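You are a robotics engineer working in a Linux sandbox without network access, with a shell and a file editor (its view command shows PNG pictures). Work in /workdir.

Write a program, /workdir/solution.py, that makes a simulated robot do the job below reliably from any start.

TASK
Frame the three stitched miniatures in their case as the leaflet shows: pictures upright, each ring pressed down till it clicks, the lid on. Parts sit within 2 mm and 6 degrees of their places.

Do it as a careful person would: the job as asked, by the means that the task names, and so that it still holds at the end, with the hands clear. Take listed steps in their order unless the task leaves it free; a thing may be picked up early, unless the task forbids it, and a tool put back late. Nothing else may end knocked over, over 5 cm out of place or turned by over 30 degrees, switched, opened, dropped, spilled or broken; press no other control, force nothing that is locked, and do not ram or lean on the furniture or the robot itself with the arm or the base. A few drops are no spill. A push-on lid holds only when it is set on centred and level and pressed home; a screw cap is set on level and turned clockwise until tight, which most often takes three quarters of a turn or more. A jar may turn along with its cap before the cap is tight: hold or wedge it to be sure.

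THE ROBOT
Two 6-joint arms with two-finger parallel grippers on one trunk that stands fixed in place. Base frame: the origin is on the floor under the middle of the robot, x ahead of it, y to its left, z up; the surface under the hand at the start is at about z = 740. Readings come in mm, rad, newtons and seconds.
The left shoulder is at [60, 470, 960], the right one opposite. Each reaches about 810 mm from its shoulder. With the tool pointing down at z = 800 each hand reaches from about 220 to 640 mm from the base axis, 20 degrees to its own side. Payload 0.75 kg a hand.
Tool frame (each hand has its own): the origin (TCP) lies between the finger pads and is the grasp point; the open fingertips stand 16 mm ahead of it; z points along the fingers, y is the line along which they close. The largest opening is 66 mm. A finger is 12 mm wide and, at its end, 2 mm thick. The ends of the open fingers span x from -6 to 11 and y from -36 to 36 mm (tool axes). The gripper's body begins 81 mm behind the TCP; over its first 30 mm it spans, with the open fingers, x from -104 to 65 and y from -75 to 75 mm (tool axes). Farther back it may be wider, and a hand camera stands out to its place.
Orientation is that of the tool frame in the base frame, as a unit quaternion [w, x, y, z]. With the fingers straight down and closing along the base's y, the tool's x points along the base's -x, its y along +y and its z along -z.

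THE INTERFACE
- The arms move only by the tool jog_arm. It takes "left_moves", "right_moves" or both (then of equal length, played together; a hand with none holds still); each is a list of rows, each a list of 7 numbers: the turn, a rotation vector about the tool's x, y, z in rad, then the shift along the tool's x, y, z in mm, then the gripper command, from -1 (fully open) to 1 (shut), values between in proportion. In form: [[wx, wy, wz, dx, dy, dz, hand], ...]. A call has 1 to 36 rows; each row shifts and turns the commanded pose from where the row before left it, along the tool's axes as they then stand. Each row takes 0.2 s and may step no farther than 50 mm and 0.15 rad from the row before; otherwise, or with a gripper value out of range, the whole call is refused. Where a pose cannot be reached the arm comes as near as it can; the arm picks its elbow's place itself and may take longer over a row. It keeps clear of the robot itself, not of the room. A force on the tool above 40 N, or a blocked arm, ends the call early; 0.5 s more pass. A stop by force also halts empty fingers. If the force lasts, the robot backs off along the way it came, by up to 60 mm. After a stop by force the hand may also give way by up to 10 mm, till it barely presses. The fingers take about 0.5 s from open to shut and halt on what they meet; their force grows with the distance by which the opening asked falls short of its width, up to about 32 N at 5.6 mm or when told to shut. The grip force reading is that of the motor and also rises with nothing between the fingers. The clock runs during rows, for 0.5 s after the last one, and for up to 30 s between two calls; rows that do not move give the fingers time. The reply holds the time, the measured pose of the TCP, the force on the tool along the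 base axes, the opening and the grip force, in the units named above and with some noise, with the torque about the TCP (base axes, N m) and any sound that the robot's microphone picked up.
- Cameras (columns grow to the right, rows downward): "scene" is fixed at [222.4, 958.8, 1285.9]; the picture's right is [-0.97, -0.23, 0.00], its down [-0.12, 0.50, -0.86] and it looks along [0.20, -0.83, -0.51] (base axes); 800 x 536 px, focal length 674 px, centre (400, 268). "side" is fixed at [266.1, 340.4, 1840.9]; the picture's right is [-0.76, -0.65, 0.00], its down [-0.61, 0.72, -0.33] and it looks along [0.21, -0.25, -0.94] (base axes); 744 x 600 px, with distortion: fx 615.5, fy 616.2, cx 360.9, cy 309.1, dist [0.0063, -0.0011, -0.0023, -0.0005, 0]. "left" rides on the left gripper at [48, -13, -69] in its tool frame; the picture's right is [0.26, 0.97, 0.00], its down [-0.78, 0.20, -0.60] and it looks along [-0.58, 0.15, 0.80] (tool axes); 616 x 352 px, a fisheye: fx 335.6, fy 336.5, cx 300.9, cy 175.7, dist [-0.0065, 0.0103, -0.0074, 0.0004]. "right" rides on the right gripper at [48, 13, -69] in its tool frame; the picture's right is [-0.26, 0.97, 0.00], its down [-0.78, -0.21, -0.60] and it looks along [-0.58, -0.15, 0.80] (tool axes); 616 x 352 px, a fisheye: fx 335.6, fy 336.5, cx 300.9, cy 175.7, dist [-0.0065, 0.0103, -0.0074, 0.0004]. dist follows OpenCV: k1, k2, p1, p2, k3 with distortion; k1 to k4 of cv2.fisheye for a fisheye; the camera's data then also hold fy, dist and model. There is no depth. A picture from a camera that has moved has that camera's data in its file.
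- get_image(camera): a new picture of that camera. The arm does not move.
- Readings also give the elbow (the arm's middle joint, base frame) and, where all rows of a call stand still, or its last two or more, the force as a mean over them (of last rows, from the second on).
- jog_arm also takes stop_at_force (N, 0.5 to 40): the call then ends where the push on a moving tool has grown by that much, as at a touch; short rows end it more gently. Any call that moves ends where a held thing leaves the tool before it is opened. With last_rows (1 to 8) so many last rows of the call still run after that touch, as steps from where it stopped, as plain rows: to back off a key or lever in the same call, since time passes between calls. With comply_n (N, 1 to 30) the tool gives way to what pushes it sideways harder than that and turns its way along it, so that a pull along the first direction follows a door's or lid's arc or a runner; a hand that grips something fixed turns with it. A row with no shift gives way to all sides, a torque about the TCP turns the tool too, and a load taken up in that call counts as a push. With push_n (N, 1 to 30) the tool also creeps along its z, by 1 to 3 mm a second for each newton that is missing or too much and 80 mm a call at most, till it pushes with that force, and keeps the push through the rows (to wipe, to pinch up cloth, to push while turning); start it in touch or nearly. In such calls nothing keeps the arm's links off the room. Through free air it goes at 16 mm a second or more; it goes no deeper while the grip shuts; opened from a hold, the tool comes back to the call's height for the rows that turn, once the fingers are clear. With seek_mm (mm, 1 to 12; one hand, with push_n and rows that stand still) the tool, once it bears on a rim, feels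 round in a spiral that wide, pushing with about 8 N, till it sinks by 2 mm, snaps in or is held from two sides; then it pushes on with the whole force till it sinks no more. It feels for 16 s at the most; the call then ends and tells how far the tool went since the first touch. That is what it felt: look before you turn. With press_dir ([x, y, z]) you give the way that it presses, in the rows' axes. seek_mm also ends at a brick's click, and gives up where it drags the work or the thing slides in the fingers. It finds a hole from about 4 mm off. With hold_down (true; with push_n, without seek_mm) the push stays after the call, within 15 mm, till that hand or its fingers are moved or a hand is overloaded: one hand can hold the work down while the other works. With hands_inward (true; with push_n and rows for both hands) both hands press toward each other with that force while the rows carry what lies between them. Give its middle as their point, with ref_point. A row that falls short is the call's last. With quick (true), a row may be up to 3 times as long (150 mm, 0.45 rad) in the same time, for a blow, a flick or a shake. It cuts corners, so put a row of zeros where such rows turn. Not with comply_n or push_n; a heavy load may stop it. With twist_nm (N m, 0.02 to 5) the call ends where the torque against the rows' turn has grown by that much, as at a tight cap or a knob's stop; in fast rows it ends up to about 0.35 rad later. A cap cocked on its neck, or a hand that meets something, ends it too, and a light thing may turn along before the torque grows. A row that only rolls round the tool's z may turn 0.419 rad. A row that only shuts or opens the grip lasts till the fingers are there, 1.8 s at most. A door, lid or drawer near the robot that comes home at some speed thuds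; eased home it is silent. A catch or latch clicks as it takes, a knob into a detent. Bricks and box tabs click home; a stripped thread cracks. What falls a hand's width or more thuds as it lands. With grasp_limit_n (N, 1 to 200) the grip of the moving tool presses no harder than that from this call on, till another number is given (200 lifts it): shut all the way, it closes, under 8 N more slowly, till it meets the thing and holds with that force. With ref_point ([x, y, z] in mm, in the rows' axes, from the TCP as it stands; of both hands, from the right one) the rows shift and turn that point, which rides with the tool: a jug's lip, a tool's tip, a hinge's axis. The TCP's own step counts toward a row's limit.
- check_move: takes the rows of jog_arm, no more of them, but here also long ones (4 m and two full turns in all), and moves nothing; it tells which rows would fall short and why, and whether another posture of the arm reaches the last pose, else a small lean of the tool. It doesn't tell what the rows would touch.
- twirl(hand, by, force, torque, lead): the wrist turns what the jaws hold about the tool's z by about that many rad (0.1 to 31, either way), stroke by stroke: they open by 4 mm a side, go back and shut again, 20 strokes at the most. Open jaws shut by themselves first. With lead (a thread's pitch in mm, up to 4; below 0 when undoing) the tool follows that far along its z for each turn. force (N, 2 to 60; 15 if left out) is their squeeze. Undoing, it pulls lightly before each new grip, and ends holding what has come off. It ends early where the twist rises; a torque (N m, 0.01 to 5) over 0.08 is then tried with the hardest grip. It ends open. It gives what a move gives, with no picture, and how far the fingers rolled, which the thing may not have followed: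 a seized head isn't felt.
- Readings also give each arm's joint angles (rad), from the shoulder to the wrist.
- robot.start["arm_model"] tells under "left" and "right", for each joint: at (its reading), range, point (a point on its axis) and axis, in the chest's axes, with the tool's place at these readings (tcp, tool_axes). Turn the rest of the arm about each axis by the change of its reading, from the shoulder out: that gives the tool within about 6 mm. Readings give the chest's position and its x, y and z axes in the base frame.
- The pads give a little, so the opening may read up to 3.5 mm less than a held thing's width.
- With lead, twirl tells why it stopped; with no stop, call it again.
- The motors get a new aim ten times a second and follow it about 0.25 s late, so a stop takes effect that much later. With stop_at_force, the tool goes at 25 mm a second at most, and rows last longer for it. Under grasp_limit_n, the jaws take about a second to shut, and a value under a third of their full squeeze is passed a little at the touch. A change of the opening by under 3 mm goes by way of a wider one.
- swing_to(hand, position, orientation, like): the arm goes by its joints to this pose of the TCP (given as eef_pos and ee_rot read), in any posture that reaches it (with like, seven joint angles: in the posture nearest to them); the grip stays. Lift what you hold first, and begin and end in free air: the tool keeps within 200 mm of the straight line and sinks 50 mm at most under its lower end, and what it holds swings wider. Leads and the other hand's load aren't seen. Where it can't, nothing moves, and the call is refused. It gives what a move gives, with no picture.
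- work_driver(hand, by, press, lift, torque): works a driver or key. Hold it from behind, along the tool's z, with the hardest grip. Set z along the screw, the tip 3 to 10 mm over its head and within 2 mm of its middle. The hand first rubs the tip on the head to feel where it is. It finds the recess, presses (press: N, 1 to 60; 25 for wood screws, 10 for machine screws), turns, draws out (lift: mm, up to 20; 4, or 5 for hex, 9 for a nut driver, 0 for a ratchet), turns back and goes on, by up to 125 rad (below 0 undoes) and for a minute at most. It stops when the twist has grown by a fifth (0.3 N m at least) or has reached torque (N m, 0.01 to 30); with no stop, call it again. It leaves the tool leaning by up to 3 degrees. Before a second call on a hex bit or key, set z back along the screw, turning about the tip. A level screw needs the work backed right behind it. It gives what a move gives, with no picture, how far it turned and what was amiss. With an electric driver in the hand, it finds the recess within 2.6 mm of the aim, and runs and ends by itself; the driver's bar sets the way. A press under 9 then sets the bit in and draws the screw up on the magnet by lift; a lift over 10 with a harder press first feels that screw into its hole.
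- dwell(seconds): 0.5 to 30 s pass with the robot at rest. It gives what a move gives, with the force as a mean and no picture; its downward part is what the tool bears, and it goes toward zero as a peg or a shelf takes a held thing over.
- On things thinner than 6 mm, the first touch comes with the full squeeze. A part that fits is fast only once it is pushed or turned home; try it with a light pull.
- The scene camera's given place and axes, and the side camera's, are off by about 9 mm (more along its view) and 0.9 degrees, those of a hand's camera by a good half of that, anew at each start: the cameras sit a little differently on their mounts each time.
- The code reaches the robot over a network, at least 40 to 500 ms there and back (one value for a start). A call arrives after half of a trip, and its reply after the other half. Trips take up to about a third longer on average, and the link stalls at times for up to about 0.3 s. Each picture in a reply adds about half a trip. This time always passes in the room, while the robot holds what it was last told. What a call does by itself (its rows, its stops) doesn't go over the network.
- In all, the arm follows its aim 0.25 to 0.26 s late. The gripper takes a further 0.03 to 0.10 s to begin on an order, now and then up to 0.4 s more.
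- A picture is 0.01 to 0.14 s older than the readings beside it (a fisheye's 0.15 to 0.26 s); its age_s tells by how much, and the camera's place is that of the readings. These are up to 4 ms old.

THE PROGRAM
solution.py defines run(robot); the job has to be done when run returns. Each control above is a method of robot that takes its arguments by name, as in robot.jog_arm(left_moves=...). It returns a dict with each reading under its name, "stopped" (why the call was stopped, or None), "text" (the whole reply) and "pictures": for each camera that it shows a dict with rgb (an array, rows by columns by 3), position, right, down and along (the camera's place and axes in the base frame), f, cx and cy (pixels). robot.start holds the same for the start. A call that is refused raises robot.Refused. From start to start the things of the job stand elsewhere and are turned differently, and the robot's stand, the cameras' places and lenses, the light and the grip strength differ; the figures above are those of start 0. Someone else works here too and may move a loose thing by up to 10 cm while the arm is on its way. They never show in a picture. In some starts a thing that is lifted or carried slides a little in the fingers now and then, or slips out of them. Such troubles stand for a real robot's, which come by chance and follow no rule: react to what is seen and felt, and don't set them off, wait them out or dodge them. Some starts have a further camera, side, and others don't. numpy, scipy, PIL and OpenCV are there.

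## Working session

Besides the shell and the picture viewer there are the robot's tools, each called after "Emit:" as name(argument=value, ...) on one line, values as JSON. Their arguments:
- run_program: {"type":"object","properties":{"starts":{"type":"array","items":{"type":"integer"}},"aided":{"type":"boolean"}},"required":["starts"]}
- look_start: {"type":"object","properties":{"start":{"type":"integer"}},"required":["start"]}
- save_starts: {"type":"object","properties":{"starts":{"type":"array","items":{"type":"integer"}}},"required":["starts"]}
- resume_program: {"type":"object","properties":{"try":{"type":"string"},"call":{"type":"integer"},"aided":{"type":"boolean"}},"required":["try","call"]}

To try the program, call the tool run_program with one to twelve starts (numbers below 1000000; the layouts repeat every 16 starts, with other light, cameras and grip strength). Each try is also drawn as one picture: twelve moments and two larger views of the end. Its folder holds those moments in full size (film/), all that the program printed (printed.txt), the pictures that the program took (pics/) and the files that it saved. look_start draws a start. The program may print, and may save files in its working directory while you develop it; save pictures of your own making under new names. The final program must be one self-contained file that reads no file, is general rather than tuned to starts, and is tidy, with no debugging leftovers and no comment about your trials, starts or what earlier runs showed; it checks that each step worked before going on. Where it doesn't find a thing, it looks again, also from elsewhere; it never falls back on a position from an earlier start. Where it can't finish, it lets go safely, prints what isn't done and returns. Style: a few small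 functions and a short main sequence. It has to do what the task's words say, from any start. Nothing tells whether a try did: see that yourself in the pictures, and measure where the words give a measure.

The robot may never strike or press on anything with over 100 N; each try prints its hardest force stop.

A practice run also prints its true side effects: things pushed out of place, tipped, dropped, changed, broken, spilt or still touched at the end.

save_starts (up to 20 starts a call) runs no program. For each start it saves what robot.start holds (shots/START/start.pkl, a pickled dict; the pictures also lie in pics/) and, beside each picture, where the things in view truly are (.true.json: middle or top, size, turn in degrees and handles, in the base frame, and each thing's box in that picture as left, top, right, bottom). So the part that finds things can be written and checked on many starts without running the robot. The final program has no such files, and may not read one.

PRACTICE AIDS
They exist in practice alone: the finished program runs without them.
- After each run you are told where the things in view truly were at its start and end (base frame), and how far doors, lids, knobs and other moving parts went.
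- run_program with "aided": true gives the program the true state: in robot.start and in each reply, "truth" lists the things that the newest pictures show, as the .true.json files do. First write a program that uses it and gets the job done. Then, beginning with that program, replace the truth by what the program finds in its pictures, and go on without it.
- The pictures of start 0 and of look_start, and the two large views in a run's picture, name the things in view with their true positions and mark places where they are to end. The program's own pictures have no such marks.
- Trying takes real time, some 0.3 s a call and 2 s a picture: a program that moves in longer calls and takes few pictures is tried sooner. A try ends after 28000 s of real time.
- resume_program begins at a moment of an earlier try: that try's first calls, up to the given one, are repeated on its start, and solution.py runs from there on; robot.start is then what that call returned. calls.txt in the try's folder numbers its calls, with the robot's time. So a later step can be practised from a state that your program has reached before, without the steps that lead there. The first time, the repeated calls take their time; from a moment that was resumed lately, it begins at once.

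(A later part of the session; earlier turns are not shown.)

View /workdir/v/a.jpg

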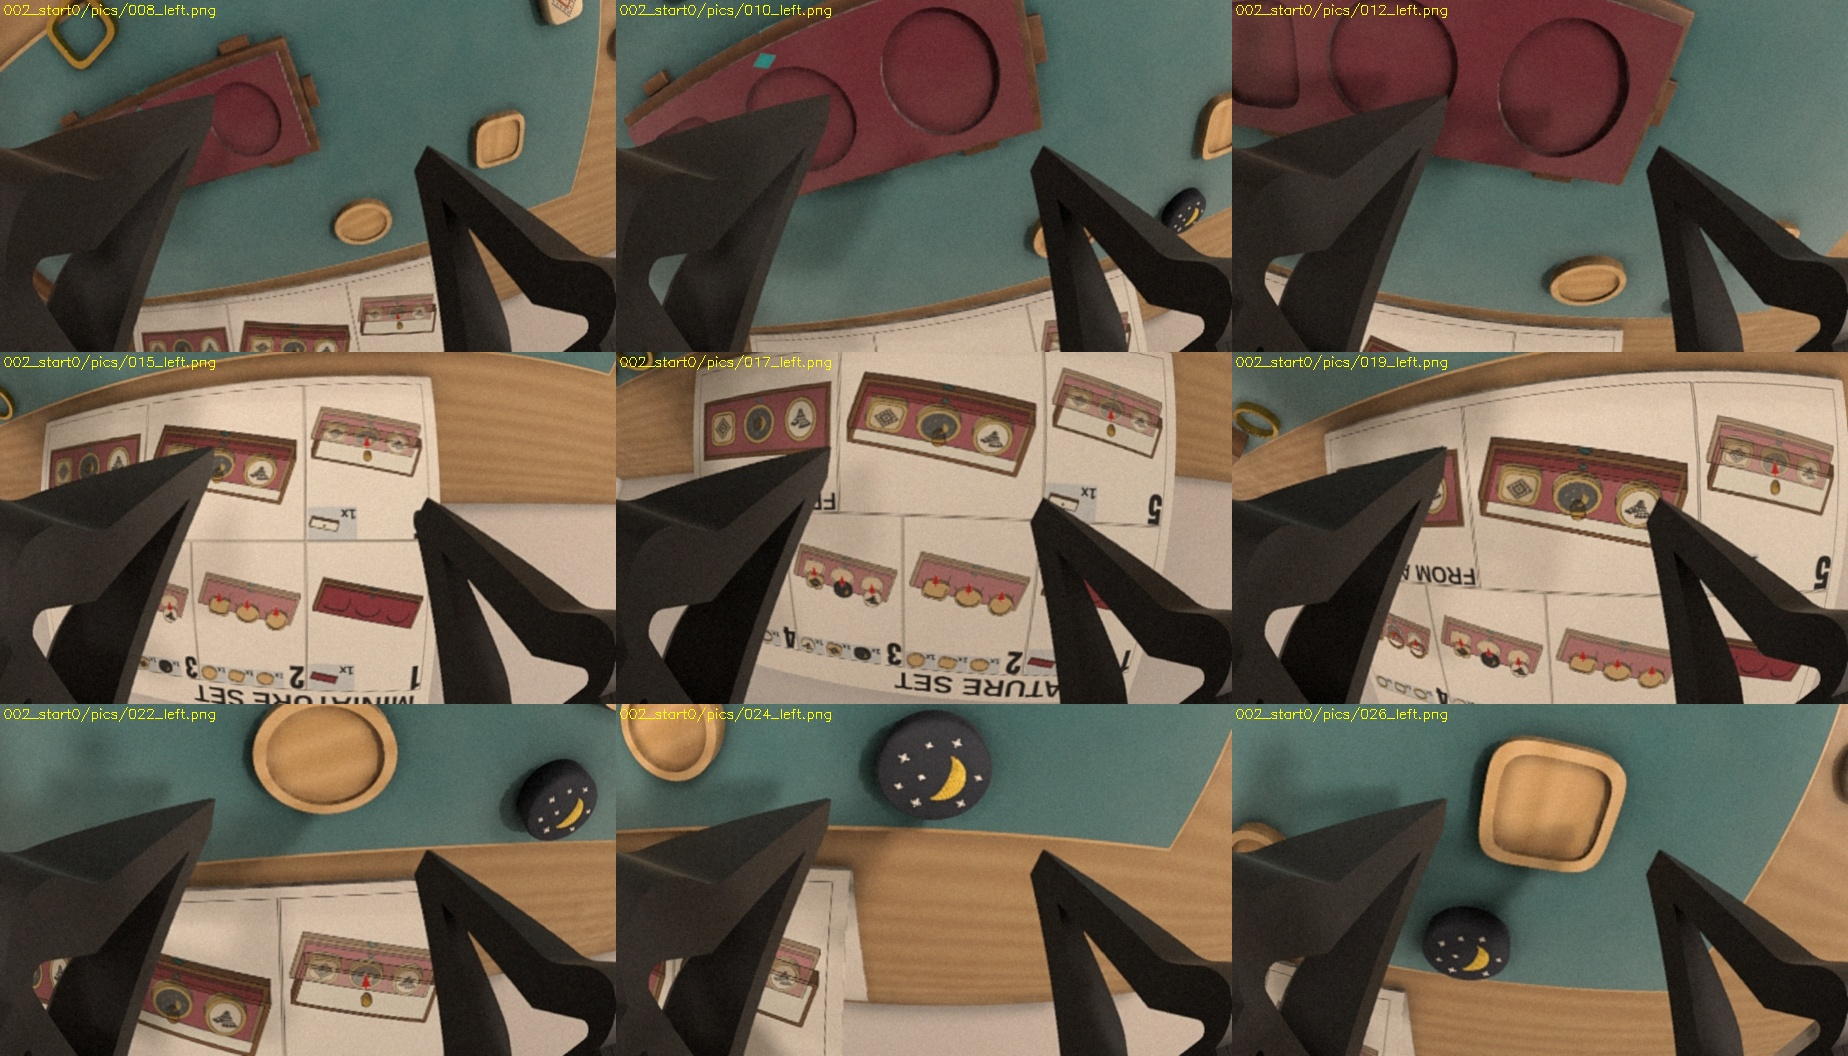

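View /workdir/v/b.jpg

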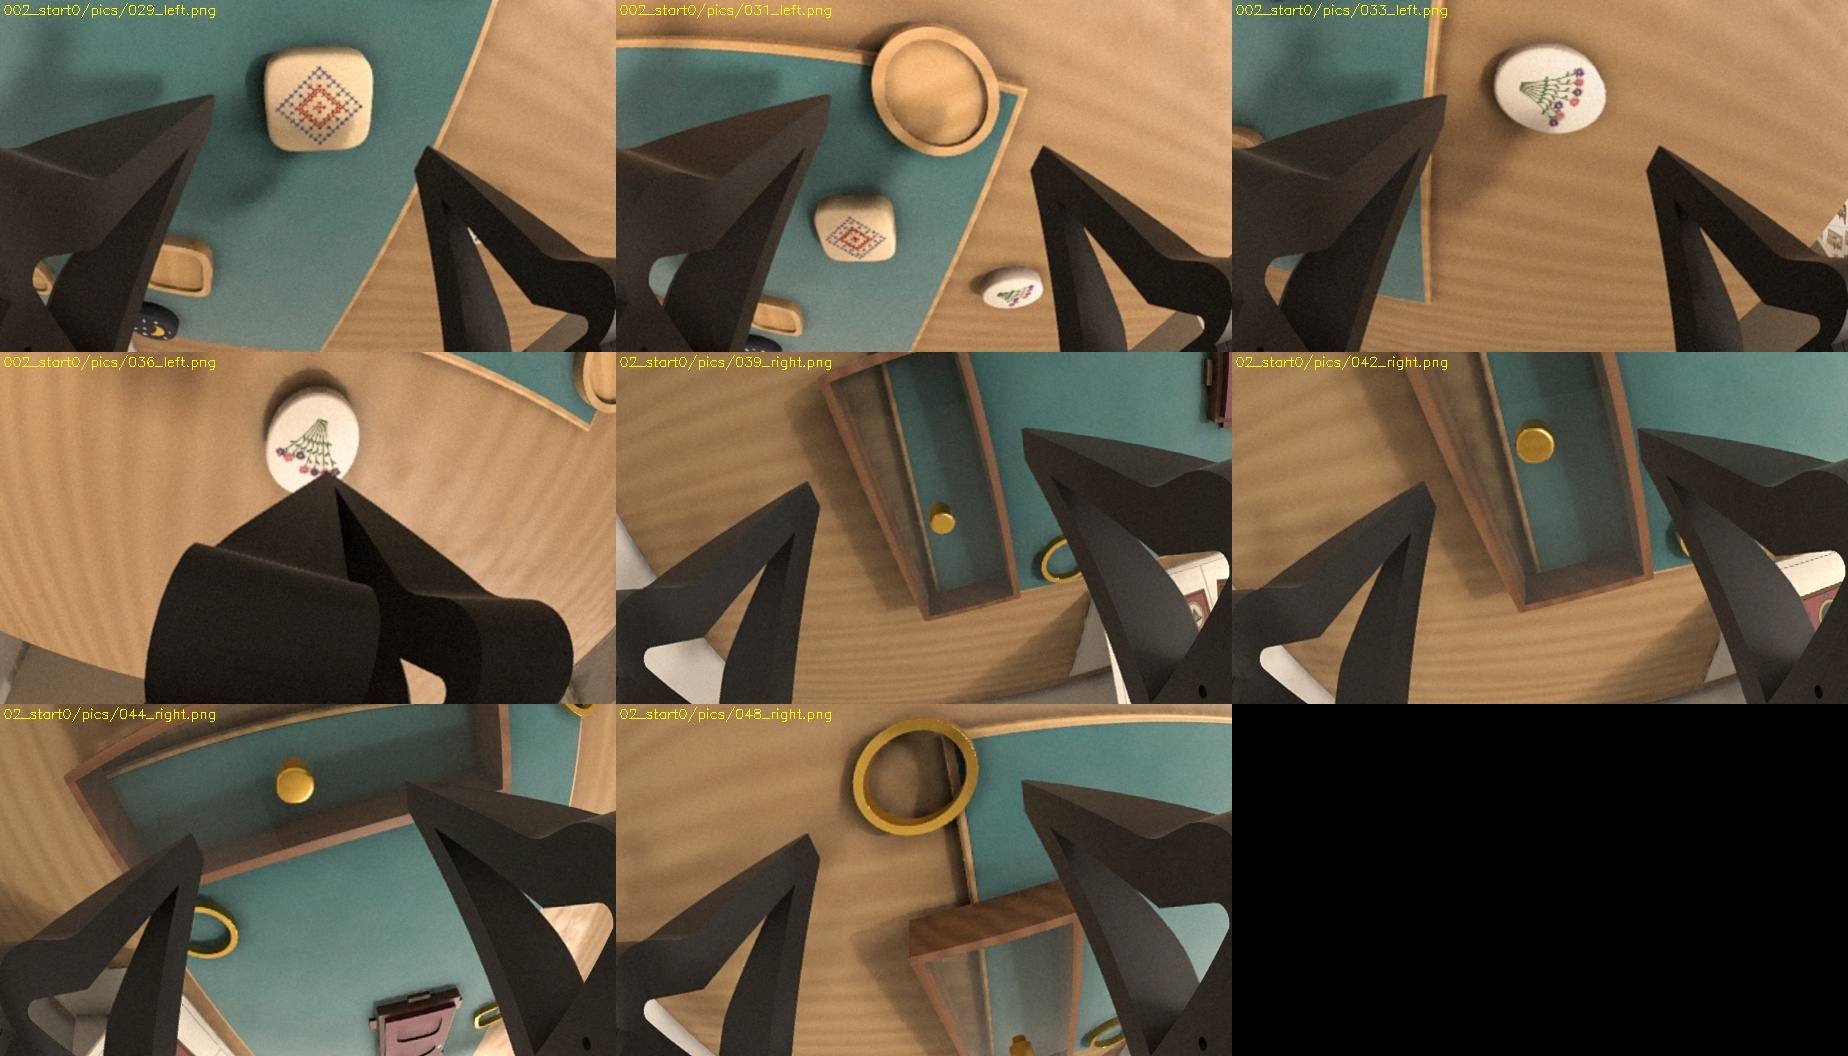

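```bash
cd /workdir; cat > t.py <<'E'
import pickle,numpy as np
from scipy.spatial.transform import Rotation as Rot
np.set_printoptions(precision=4,suppress=True,linewidth=200)
def fk(m,q):
    R=np.eye(3);t=np.zeros(3);out=[]
    for a,p,q0,qq in zip(m['axis'],m['point'],m['at'],q):
        a=np.array(a);p=np.array(p)
        out.append((R@p+t,R@a))
        r=Rot.from_rotvec(a*(qq-q0)).as_matrix()
        t=t+R@(p-r@p);R=R@r
    return R@m['tcp']+t,R@np.array(m['tool_axes']).T,out
for s in [0,1]:
  st=pickle.load(open(f'shots/{s}/start.pkl','rb'))
  for h in['left','right']:
    p,R,o=fk(st['arm_model'][h],np.zeros(7)); print(h,p,R.T.ravel())
    if s==0:
        for a in o: print('  ',*a)
st=pickle.load(open(f'shots/0/start.pkl','rb'))
for r in pickle.load(open('runs/002_start0/log.pkl','rb')):
    if 'time_s' in r:
        h='left' if r['time_s']<35 else 'right'
        p,R,o=fk(st['arm_model'][h],r[h+'_joint angles']); q=r[h+'_ee_rot']; Rm=Rot.from_quat(q[1:]+q[:1]).as_matrix(); pm=np.array(r[h+'_eef_pos'])
        print(r[h+'_joint angles'],p+[0,0,960]-r[h+'_eef_pos'],Rot.from_matrix(R@Rm.T).as_rotvec())
    elif h in r['pictures']:
        c=r['pictures'][h]; print('       cam',Rm.T@(c['position']-pm),Rm.T@c['along'],c['age_s'])
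print(r['truth'])
E
python3 t.py
```

```text
left [119.5153 469.9759 799.7789] [ 1.     -0.0008  0.0008  0.0008  1.      0.0001 -0.0008  0.      1.    ]
   [ 60. 470. -48.] [ 0.  0. -1.]
   [ 60. 470.   0.] [-0.  1.  0.]
   [ 60. 470.   0.] [0. 0. 0.]
   [119.5474 469.9908 300.0443] [-0.  1.  0.]
   [119.6275 469.9692 500.0428] [ 0. -0. -1.]
   [119.6151 470.0259 600.0557] [-0.0001  1.      0.    ]
   [119.6328 469.9586 704.7688] [-0. -0. -1.]
right [ 119.521  -469.9211  799.6646] [ 1.      0.0007  0.0007 -0.0008  1.     -0.0001 -0.0008 -0.      1.    ]
   [  60.  -470.   -48.1] [0. 0. 1.]
   [  60. -470.    0.] [0.0001 1.     0.    ]
   [  60. -470.    0.] [0. 0. 0.]
   [ 119.6123 -470.0303  299.9563] [0.0001 1.     0.    ]
   [ 119.6012 -470.0074  499.9666] [0.     0.0001 1.    ]
   [ 119.5912 -470.0251  599.9314] [ 0.0001  1.0001 -0.    ]
   [ 119.5642 -469.9455  704.649 ] [ 0. -0.  1.]
left [119.3721 469.9423 799.7431] [ 1.     -0.0008  0.0008  0.0008  1.     -0.     -0.0008 -0.      1.    ]
right [ 119.5632 -470.0019  799.7004] [ 1.      0.0008  0.0008 -0.0008  1.     -0.0001 -0.0007  0.      1.    ]
[0.483, 0.082, 0.0, 1.634, -0.002, 1.443, 0.48] [-0.2751 -0.0776 -0.3982] [ 0.0018  0.0016 -0.0004]
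[0.483, 0.082, 0.0, 1.634, -0.002, 1.443, 0.48] [-0.2751 -0.0776 -0.3982] [ 0.0018  0.0016 -0.0004]
[0.483, 0.112, 0.0, 1.747, -0.002, 1.29, 0.482] [-0.4008  0.3869 -0.6314] [0.0012 0.0028 0.0013]
[0.483, 0.112, 0.0, 1.747, -0.002, 1.288, 0.482] [ 0.2529  0.3012 -0.0338] [-0.0018  0.001   0.0013]
[0.483, 0.112, 0.0, 1.749, -0.002, 1.286, 0.482] [ 0.2011  0.2805 -0.4088] [-0.0018 -0.001   0.0013]
[0.593, 0.501, 0.0, 1.386, -0.002, 1.258, 0.077] [ 0.2062 -0.0277  0.008 ] [ 0.0007 -0.0004 -0.0001]
       cam [ 48.4392 -12.8937 -69.1003] [-0.5755  0.1514  0.8036] 0.22
[0.642, 0.834, 0.0, 1.026, -0.002, 1.283, 0.12] [ 0.01   -0.0813  0.4759] [ 0.0001 -0.0003 -0.0017]
       cam [ 48.0749 -12.97   -69.3005] [-0.5763  0.151   0.8031] 0.208
[0.639, 0.852, 0.0, 1.051, -0.002, 1.232, 0.635] [-0.245  -0.2675 -0.6453] [ 0.0016 -0.0013  0.0002]
       cam [ 48.5399 -12.4692 -68.6437] [-0.5764  0.1544  0.8025] 0.23
[0.449, 0.81, 0.0, 0.754, -0.045, 1.164, 0.112] [-0.2784 -0.9154 -0.0109] [ 0.0005  0.0003 -0.0001]
       cam [ 47.6046 -12.9007 -70.5304] [-0.577   0.1525  0.8023] 0.231
[0.567, 0.991, 0.0, 0.545, -0.145, 1.018, 0.25] [ 0.1734 -0.2278  0.0758] [-0.001  -0.0005 -0.0015]
       cam [ 48.4175 -12.5728 -69.2732] [-0.5776  0.1505  0.8023] 0.21
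[0.531, 1.0, 0.0, 0.714, -0.009, 0.813, 0.009] [-0.254  -0.4543  0.0413] [ 0.0008 -0.0006 -0.003 ]
       cam [ 49.0789 -12.695  -68.9025] [-0.5764  0.15    0.8034] 0.207
[0.431, 1.052, 0.0, 0.696, -0.021, 1.129, 0.087] [ 0.3027  0.118  -0.2724] [-0.0005 -0.0009 -0.0007]
       cam [ 48.5011 -12.6822 -69.1018] [-0.5762  0.1512  0.8032] 0.209
[0.246, 1.08, 0.0, 0.627, -0.014, 1.264, 0.077] [-0.0959 -0.5519 -0.466 ] [ 0.0001  0.0007 -0.0005]
       cam [ 48.4085 -13.0629 -68.955 ] [-0.5758  0.1507  0.8036] 0.211
[0.237, 0.862, 0.0, 1.093, 0.003, 1.208, 0.227] [-0.3442  0.0794 -0.0717] [ 0.0002  0.0006 -0.0001]
       cam [ 48.786  -12.4467 -68.7618] [-0.5751  0.1511  0.8039] 0.232
[0.159, 0.466, 0.0, 1.824, 0.007, 0.869, 0.152] [ 0.0809  0.0902 -0.3743] [ 0.0015 -0.0009  0.0004]
       cam [ 48.7244 -12.0736 -68.8864] [-0.5761  0.1533  0.803 ] 0.221
[0.127, 0.258, 0.0, 2.171, 0.01, 0.723, 0.117] [0.3702 0.0143 0.4709] [0.0008 0.0003 0.0024]
       cam [ 48.9414 -12.5086 -68.7406] [-0.5735  0.154   0.8046] 0.209
[-0.106, 0.572, 0.0, 1.6, 0.012, 0.974, -0.115] [-0.1595 -0.6153  0.0023] [-0.0003  0.0004  0.0006]
       cam [ 48.3136 -12.4854 -68.7826] [-0.5753  0.1526  0.8036] 0.222
[-0.106, 0.574, 0.0, 1.595, 0.014, 0.974, 1.454] [ 0.5795 -0.4753  0.5207] [-0.0009 -0.0014 -0.0006]
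       cam [ 47.4664 -12.069  -68.8507] [-0.5754  0.1551  0.8031] 0.226
[0.386, 0.473, 0.0, 1.429, 0.012, 1.239, 0.384] [-0.2215  0.1185  0.2309] [-0.0013 -0.001   0.0012]
       cam [ 48.0262  12.3429 -69.3643] [-0.5764 -0.1527  0.8028] 0.181
[0.337, 0.782, 0.0, 1.063, 0.014, 1.299, 0.335] [-0.1467 -0.1112  0.1039] [-0.0001  0.      0.0014]
       cam [ 47.4626  12.3401 -68.8724] [-0.5766 -0.1518  0.8028] 0.159
[0.337, 0.791, 0.0, 1.045, 0.014, 1.302, -1.232] [0.333  0.0498 0.1177] [ 0.0005 -0.0016  0.0007]
       cam [ 48.3136  12.9511 -69.5523] [-0.5767 -0.1507  0.803 ] 0.165
[0.408, 0.25, 0.0, 2.009, 0.019, 0.892, 0.394] [-0.1919 -0.0664 -0.4228] [-0.0001  0.0017  0.0011]
[0.412, 0.316, 0.0, 2.042, 0.016, 0.771, 0.403] [-0.0492 -0.175   0.203 ] [-0.0007 -0.0018 -0.0013]
       cam [ 48.0095  12.4084 -69.0988] [-0.5776 -0.1538  0.8017] 0.182
[{'name': 'oval frame back', 'centre': [384.0, 430.0, 753.0], 'size': [47.0, 57.0, 8.0], 'yaw': -49.0, 'tilt': 0, 'foot_top_z': [749.0, 757.0]}, {'name': 'posy miniature', 'centre': [518.0, 520.0, 746.0], 'size': [37.0, 47.0, 13.0], 'yaw': -6.0, 'tilt': 0, 'foot_top_z': [740.0, 753.0]}, {'name': 'square frame back', 'centre': [586.0, 344.0, 753.0], 'size': [50.0, 50.0, 8.0], 'yaw': 0.0, 'tilt': 0, 'foot_top_z': [749.0, 757.0]}, {'name': 'sampler miniature', 'centre': [465.0, 406.0, 755.0], 'size': [40.0, 40.0, 13.0], 'yaw': 14.0, 'tilt': 0, 'foot_top_z': [749.0, 762.0]}, {'name': 'round frame back', 'centre': [640.0, 207.0, 753.0], 'size': [53.0, 53.0, 8.0], 'yaw': 107.0, 'tilt': 0, 'foot_top_z': [749.0, 757.0]}, {'name': 'moon miniature', 'centre': [665.0, 320.0, 755.0], 'size': [43.0, 43.0, 13.0], 'yaw': -108.0, 'tilt': 0, 'foot_top_z': [749.0, 762.0]}, {'name': 'case lid', 'centre': [574.0, -290.0, 773.0], 'size': [221.0, 89.0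, 49.0], 'yaw': -174.0, 'tilt': 0, 'foot_top_z': [749.0, 798.0]}, {'name': 'oval frame ring', 'centre': [391.0, -325.0, 750.0], 'size': [47.0, 57.0, 8.0], 'yaw': 30.0, 'tilt': 12, 'foot_top_z': [738.0, 761.0]}, {'name': 'square frame ring', 'centre': [392.0, 59.0, 753.0], 'size': [50.0, 50.0, 8.0], 'yaw': 15.0, 'tilt': 0, 'foot_top_z': [749.0, 757.0]}, {'name': 'round frame ring', 'centre': [666.0, -182.0, 753.0], 'size': [53.0, 53.0, 8.0], 'yaw': -4.0, 'tilt': 0, 'foot_top_z': [749.0, 757.0]}, {'name': 'miniature case', 'centre': [500.0, 80.0, 758.0], 'size': [221.0, 89.0, 19.0], 'yaw': -90.0, 'tilt': 0, 'foot_top_z': [749.0, 768.0]}, {'name': 'teal project board', 'centre': [540.0, 80.0, 747.0], 'size': [780.0, 330.0, 14.0], 'yaw': -90.0, 'tilt': 0, 'foot_top_z': [740.0, 754.0]}]
```

```bash
cd /workdir; mkdir -p dev; cat > dev/kin.py <<'E'
import numpy as np, pickle, time
from scipy.spatial.transform import Rotation as Rot
np.set_printoptions(precision=2,suppress=True,linewidth=220)
def rot(v): return Rot.from_rotvec(v).as_matrix()
def rotvec(R): return Rot.from_matrix(R).as_rotvec()
def Rx(a): return rot([a,0,0])
def Ry(a): return rot([0,a,0])
def Rz(a): return rot([0,0,a])
def frame(R=np.eye(3),p=(0,0,0)):
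    T=np.eye(4);T[:3,:3]=R;T[:3,3]=p;return T
inv=np.linalg.inv
def app(T,P): return np.asarray(P)@T[:3,:3].T+T[:3,3]
def pose(r,h):
    q=r[h+'_ee_rot']; return frame(Rot.from_quat(list(q[1:])+[q[0]]).as_matrix(),r[h+'_eef_pos'])
def joints(r,h): return np.delete(r[h+'_joint angles'],2)
DOWN=np.diag([-1.,1,-1])
def ori(yaw,lean,roll=0): return Rz(np.radians(yaw))@Ry(-np.radians(lean))@Rx(np.radians(roll))@DOWN
SG={'left':-1,'right':1}
def sh(h): return np.array([60,-470*SG[h],960.])
def fk(h,q):
    s=SG[h]
    R=Rz(s*q[0])@Ry(q[1]);p=sh(h)+R@[59.6,0,300];R=R@Ry(q[2]);p=p+R@[0,0,300];R=R@Rz(s*q[3])@Ry(q[4])@Rz(s*q[5])
    return frame(R,p+R@[0,0,199.7])
def ik(h,T):
    s=SG[h];W=T[:3,3]-199.7*T[:3,2]-sh(h)
    a=np.arctan2(W[1],W[0]);r=np.hypot(W[0],W[1]);d=np.linalg.norm(W);L=np.hypot(59.6,300);b=np.arctan2(59.6,300)
    e=np.arccos(np.clip((d*d-L*L-300**2)/(2*L*300),-1,1))
    q1=np.arctan2(r,W[2])-np.arctan2(300*np.sin(e),L+300*np.cos(e))-b;q2=e+b
    M=(Rz(a)@Ry(q1+q2)).T@T[:3,:3]
    return np.array([s*a,q1,q2,s*np.arctan2(M[1,2],M[0,2]),np.arccos(M[2,2]),s*np.arctan2(M[2,1],-M[2,0])])
def reach(h,T): return np.linalg.norm(T[:3,3]-199.7*T[:3,2]-sh(h))
def camT(c):
    M=np.c_[c['right'],c['down'],c['along']];u,_,v=np.linalg.svd(M);return frame(u@v,c['position'])
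def mount(h):
    s=SG[h]
    return camT(dict(position=[48.1,12.6*s,-69.1],right=[-0.2566*s,0.9665,0],along=[-0.5762,-0.153*s,0.8029],down=[-0.776,-0.206*s,-0.5962]))
def project(c,P):
    P=np.asarray(P,float);x,y,z=P[...,0],P[...,1],P[...,2]
    if c.get('model')=='fisheye':
        r=np.hypot(x,y)+1e-9;t=np.arctan2(r,z);k=c['dist'];t2=np.minimum(t*t,1.6)
        s=t*(1+t2*(k[0]+t2*(k[1]+t2*(k[2]+t2*k[3]))))/r;u,v=x*s,y*s
    else:
        u,v=x/z,y/z
        if 'dist' in c:
            k=c['dist'];r2=u*u+v*v;s=1+r2*(k[0]+r2*(k[1]+r2*k[4]))
            u,v=u*s+2*k[2]*u*v+k[3]*(r2+2*u*u),v*s+k[2]*(r2+2*v*v)+2*k[3]*u*v
    return np.stack([c['cx']+c['f']*u,c['cy']+c.get('fy',c['f'])*v],-1)
def rays(c,px):
    px=np.asarray(px,float);u=(px[...,0]-c['cx'])/c['f'];v=(px[...,1]-c['cy'])/c.get('fy',c['f'])
    if c.get('model')=='fisheye':
        d=np.hypot(u,v)+1e-9;t=d.copy();k=c['dist']
        for _ in range(5): t2=t*t;t=d/(1+t2*(k[0]+t2*(k[1]+t2*(k[2]+t2*k[3]))))
        return np.stack([u/d*np.sin(t),v/d*np.sin(t),np.cos(t)],-1)
    o=np.stack([u,v,np.ones_like(u)],-1);return o/np.linalg.norm(o,axis=-1,keepdims=True)
def tri(obs):
    A=np.zeros((3,3));b=np.zeros(3)
    for o,d in obs: M=np.eye(3)-np.outer(d,d);A+=M;b+=M@o
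    return np.linalg.solve(A,b)
class Bot:
    def __init__(s,robot):
        s.robot=robot;s.r=robot.start;s.cmd={h:pose(s.r,h) for h in SG};s.g={h:-1 for h in SG};s.log=[];s.pics=[]
    def path(s,h,Ts,g=None,**kw):
        if g is not None: s.g[h]=g
        rows=[];T0=s.cmd[h]
        for T in Ts:
            D=inv(T0)@T;rows.append([float(x) for x in [*rotvec(D[:3,:3]),*D[:3,3],s.g[h]]]);T0=T
        for k in range(0,len(rows),36):
            s.r=s.robot.jog_arm(**{h+'_moves':rows[k:k+36]},**kw)
            if s.r['stopped']: print('STOP',s.r['stopped'])
        s.cmd[h]=T0;s.log.append((h,Ts,s.r));return s.r
    def go(s,h,T,g=None,step=30,hold=0,**kw):
        T0=s.cmd[h];w=rotvec(T0[:3,:3].T@T[:3,:3]);d=T[:3,3]-T0[:3,3]
        n=int(max(1,np.ceil(np.linalg.norm(d)/step),np.ceil(np.linalg.norm(w)/0.14)))
        return s.path(h,[frame(T0[:3,:3]@rot(w*k/n),T0[:3,3]+d*k/n) for k in range(1,n+1)]+[T]*hold,g,**kw)
    def pic(s,h,tag=''):
        r=s.robot.get_image(camera=h);c=r['pictures'][h];s.pics.append(dict(h=h,c=c,r=s.r,tag=tag,cmd=dict(s.cmd),truth=r.get('truth')));return c
    def save(s): pickle.dump(dict(start=s.robot.start,log=s.log,pics=s.pics),open('log.pkl','wb'))
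def view(h,R,target,dist,px=(0,-0.2)):
    C=frame(R)@mount(h);d=C[:3,:3]@[px[0],px[1],1];d/=np.linalg.norm(d)
    return frame(R,np.array(target)-d*dist-C[:3,3])
E
cat > t.py <<'E'
import sys; sys.path.insert(0,'dev')
from kin import *
st=pickle.load(open(f'shots/0/start.pkl','rb'))
a,b=st['pictures']['scene'],st['pictures']['side']
for p,q in [((158,319),(190,321)),((277,196),(340,175)),((13,132),(78,208)),((185,55),(271,43)),((240,185),(297,180)),((194,218),(241,229)),((155,268),(194,282))]:
    print(tri([(a['position'],camT(a)[:3,:3]@rays(a,p)),(b['position'],camT(b)[:3,:3]@rays(b,q))]))
for h in SG:
    print(ik(h,pose(st,h))*100,joints(st,h)*100, fk(h,joints(st,h))[:3,3],st[h+'_eef_pos'])
E
python3 t.py
```

```text
[745.15 272.75 729.99]
[ 735.43 -148.58  733.87]
[894.68 271.89 994.81]
[ 886.87 -153.4   992.62]
[765.84 -60.64 792.11]
[774.88  87.35 796.61]
[772.74 217.44 778.87]
[ 48.28   8.18 163.29  -0.06 144.29  48.09] [ 48.3   8.2 163.4   0.  144.3  48. ] [ 394.17  294.75 1011.03] [394.5, 294.8, 1011.4]
[ 94.72  48.65  97.43  -0.13 169.96  94.31] [ 94.6  48.7  97.4   0.  170.   94.2] [ 345.09  -74.69 1030.44] [344.8, -74.5, 1030.6]
```

```bash
cd /workdir; cat > solution.py <<'E'
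import sys; sys.path.insert(0,'/workdir/dev')
from kin import *
def run(robot):
    b=Bot(robot)
    def look(h,R,t,d,tag,px=(0,-0.2),g=-1,up=60):
        T=view(h,R,t,d,px); print(tag,T[:3,3],round(reach(h,T)),ik(h,T))
        if reach(h,T)>602: print('far'); return
        if up:
            z=max(b.cmd[h][2,3],T[2,3],850)
            A=b.cmd[h].copy();A[2,3]=z;B=T.copy();B[2,3]=z
            b.go(h,A,g);b.go(h,B)
        b.go(h,T,g,hold=2); b.pic(h,tag)
    L='left';R='right'
    home=dict(b.cmd)
    look(L,ori(-15,30),[772,217,795],150,'step5')
    look(L,ori(-25,40),[770,85,800],150,'final')
    b.go(L,frame(ori(0,0),[450,400,900]))
    look(R,ori(28,42),[768,-60,800],140,'above')
    b.go(R,frame(ori(0,0),[500,-200,900]))
    look(R,ori(90,10),[574,-335,765],150,'lidside')
    look(R,ori(-90,5),[574,-245,765],150,'lidside')
    look(R,ori(0,20),[464,-300,765],150,'lidend')
    look(R,ori(20,25),[666,-182,757],130,'ring')
    b.go(R,frame(ori(0,0),[400,-200,900]))
    for y in(-60,30,120):
        look(R,ori(y+20,0),[392,59-0,757],150,'sqring')
    b.go(R,frame(ori(0,0),[400,-200,900]))
    for n,p in[('sampler',[465,406,762]),('posy',[518,520,753]),('moon',[665,320,762]),('sqback',[586,344,757]),('ovback',[384,430,757]),('sqring',[392,59,757])]:
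        look(L,ori(-15,10),p,125,n)
        look(L,ori(-15,40),p,140,n,px=(0,-0.3),up=0)
    look(L,ori(-60,40),[500,180,765],140,'case',px=(0,-0.3))
    look(L,ori(0,40),[465,130,765],140,'case',px=(0,-0.3))
    # fingers of the right hand
    b.go(L,frame(ori(-90,54),[350,200,900]))
    for yaw,g in[(0,-1),(90,-1),(90,-0.4),(90,1),(45,-1)]:
        b.go(R,frame(ori(yaw,0),[350,-20,850]),g,hold=3)
        look(L,ori(-90,60),[350,-20,850],185,'fingers',up=0)
    b.go(L,home[L]);b.go(R,frame(ori(0,0),[400,-300,900]))
    # friction
    T=frame(ori(-45,20),[500,60,850]);b.go(L,T,hold=2);q=ik(L,T)
    for j in range(6):
        print('joint',j)
        for d in [20,0,-4,-8,-12,-16,-20,-24,-20,-16,-12,-8,-4,0]:
            qq=q.copy();qq[j]+=d/1000;r=b.path(L,[fk(L,qq)])
            print(d,(joints(r,L)-q)*1000,(ik(L,pose(r,L))-q)*1000,r[L+'_force'])
    b.save()
E
```

```text
(no output)
```

Emit:
run_program(starts=[0], aided=true)

```text
start 0: the program ran to its end; ended at 199 s after 167 calls; force stops 0; side effects: mn case is still touched; picture: runs/003_start0/film.png
truly, at the start (base frame, mm): oval frame back middle [384.0, 430.0, 753.0], turned -49.0 degrees; posy miniature middle [518.0, 520.0, 746.0], turned -6.0 degrees; square frame back middle [586.0, 344.0, 753.0], turned 0.0 degrees; sampler miniature middle [465.0, 406.0, 755.0], turned 14.0 degrees; round frame back middle [640.0, 207.0, 753.0], turned 107.0 degrees; moon miniature middle [665.0, 320.0, 755.0], turned -108.0 degrees; case lid middle [574.0, -290.0, 773.0], turned -174.0 degrees; oval frame ring middle [391.0, -325.0, 750.0], turned 30.0 degrees; square frame ring middle [392.0, 59.0, 753.0], turned 15.0 degrees; round frame ring middle [666.0, -182.0, 753.0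], turned -4.0 degrees; miniature case middle [500.0, 80.0, 758.0], turned -90.0 degrees; teal project board middle [540.0, 80.0, 747.0], turned -90.0 degrees
truly, at the end (base frame, mm): oval frame back middle [384.0, 430.0, 753.0], turned -49.0 degrees; posy miniature middle [518.0, 520.0, 746.0], turned -6.0 degrees; square frame back middle [586.0, 344.0, 753.0], turned 0.0 degrees; sampler miniature middle [443.0, 331.0, 755.0], turned 11.0 degrees; round frame back middle [640.0, 207.0, 753.0], turned 107.0 degrees; moon miniature middle [665.0, 320.0, 755.0], turned -108.0 degrees; case lid middle [574.0, -290.0, 773.0], turned -174.0 degrees; oval frame ring middle [391.0, -325.0, 750.0], turned 30.0 degrees; square frame ring middle [386.0, 49.0, 753.0], turned -6.0 degrees; round frame ring middle [666.0, -182.0, 753.0], turned -4.0 degrees; miniature case middle [501.0, 79.0, 758.0], turned -90.0 degrees; teal project board middle [540.0, 80.0, 747.0], turned -90.0 degrees; miniature set leaflet middle [827.0, 69.0, 873.0], turned -91.0 degrees
323.31  -64.5 ] [ -63.71  294.59 -394.31  133.28  320.35  -63.39] [1.0, 0.6, 7.4]
-20 [ -63.6   296.01 -396.18  132.44  321.31  -64.5 ] [ -62.94  294.42 -393.76  130.59  318.45  -61.98] [0.2, -0.3, 7.5]
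-16 [ -63.6   292.01 -389.18  130.44  314.31  -64.5 ] [ -63.48  292.37 -388.64  132.34  313.05  -63.65] [7.1, -5.3, 10.7]
-12 [ -63.6   292.01 -389.18  130.44  316.31  -75.5 ] [ -63.03  291.71 -387.55  130.98  313.85  -73.58] [-1.8, 1.2, 9.3]
-8 [ -63.6   289.01 -385.18  130.44  319.31  -85.5 ] [ -62.58  288.43 -383.19  130.78  318.04  -85.54] [-5.1, 4.6, 5.5]
-4 [ -63.6   289.01 -383.18  129.44  321.31  -80.5 ] [ -62.11  288.93 -383.17  128.9   319.58  -79.95] [8.6, -7.1, 10.0]
0 [ -61.6   292.01 -390.18  129.44  335.31  -85.5 ] [ -62.14  290.45 -388.55  129.14  332.09  -85.23] [-7.7, 5.3, 6.5]
joint 5
20 [ -61.6   292.01 -392.18  129.44  335.31  -77.5 ] [ -62.15  292.27 -391.6   129.03  334.64  -75.98] [-4.8, 4.1, 6.4]
0 [ -61.6   292.01 -392.18  129.44  335.31  -75.5 ] [ -62.27  291.69 -390.44  129.02  333.91  -74.33] [-1.8, 0.5, 6.8]
-4 [ -61.6   292.01 -392.18  129.44  335.31  -77.5 ] [ -62.29  291.89 -390.85  129.07  334.29  -76.18] [-1.9, 0.7, 7.1]
-8 [ -61.6   292.01 -392.18  129.44  336.31  -84.5 ] [ -62.32  291.28 -389.28  129.46  333.82  -82.76] [-4.7, 4.6, 7.0]
-12 [ -61.6   292.01 -392.18  129.44  336.31  -84.5 ] [ -62.32  291.28 -389.28  129.46  333.82  -82.76] [-4.5, 2.9, 7.2]
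-16 [ -61.6   292.01 -392.18  129.44  336.31  -84.5 ] [ -61.88  294.09 -395.22  127.73  339.28  -81.21] [-4.6, 2.8, 6.4]
-20 [ -61.6   292.01 -392.18  129.44  338.31  -91.5 ] [ -61.98  293.47 -393.97  128.33  339.27  -90.49] [-5.1, 3.7, 7.6]
-24 [ -63.6   292.01 -392.18  130.44  338.31  -94.5 ] [ -63.48  292.1  -390.78  132.94  336.83  -96.25] [3.9, -2.9, 8.1]
-20 [ -63.6   294.01 -394.18  130.44  340.31  -94.5 ] [ -62.78  292.58 -392.31  130.56  338.31  -93.91] [-9.7, 7.9, 5.8]
-16 [ -63.6   294.01 -394.18  130.44  340.31  -94.5 ] [ -62.78  292.58 -392.31  130.56  338.31  -93.91] [-9.0, 6.6, 6.8]
-12 [ -63.6   296.01 -399.18  130.44  343.31  -89.5 ] [ -62.86  295.32 -397.88  130.67  342.74  -89.03] [-9.3, 9.0, 6.3]
-8 [ -63.6   298.01 -401.18  130.44  345.31  -89.5 ] [ -62.97  295.79 -398.82  130.66  343.22  -89.06] [-9.5, 7.3, 7.6]
-4 [ -63.6   296.01 -397.18  130.44  340.31  -80.5 ] [ -62.8   295.71 -397.86  129.78  339.75  -80.76] [6.5, -6.1, 11.2]
0 [ -63.6   296.01 -397.18  130.44  338.31  -80.5 ] [ -62.8   295.71 -397.86  129.78  339.75  -80.76] [6.2, -5.3, 9.8]
```

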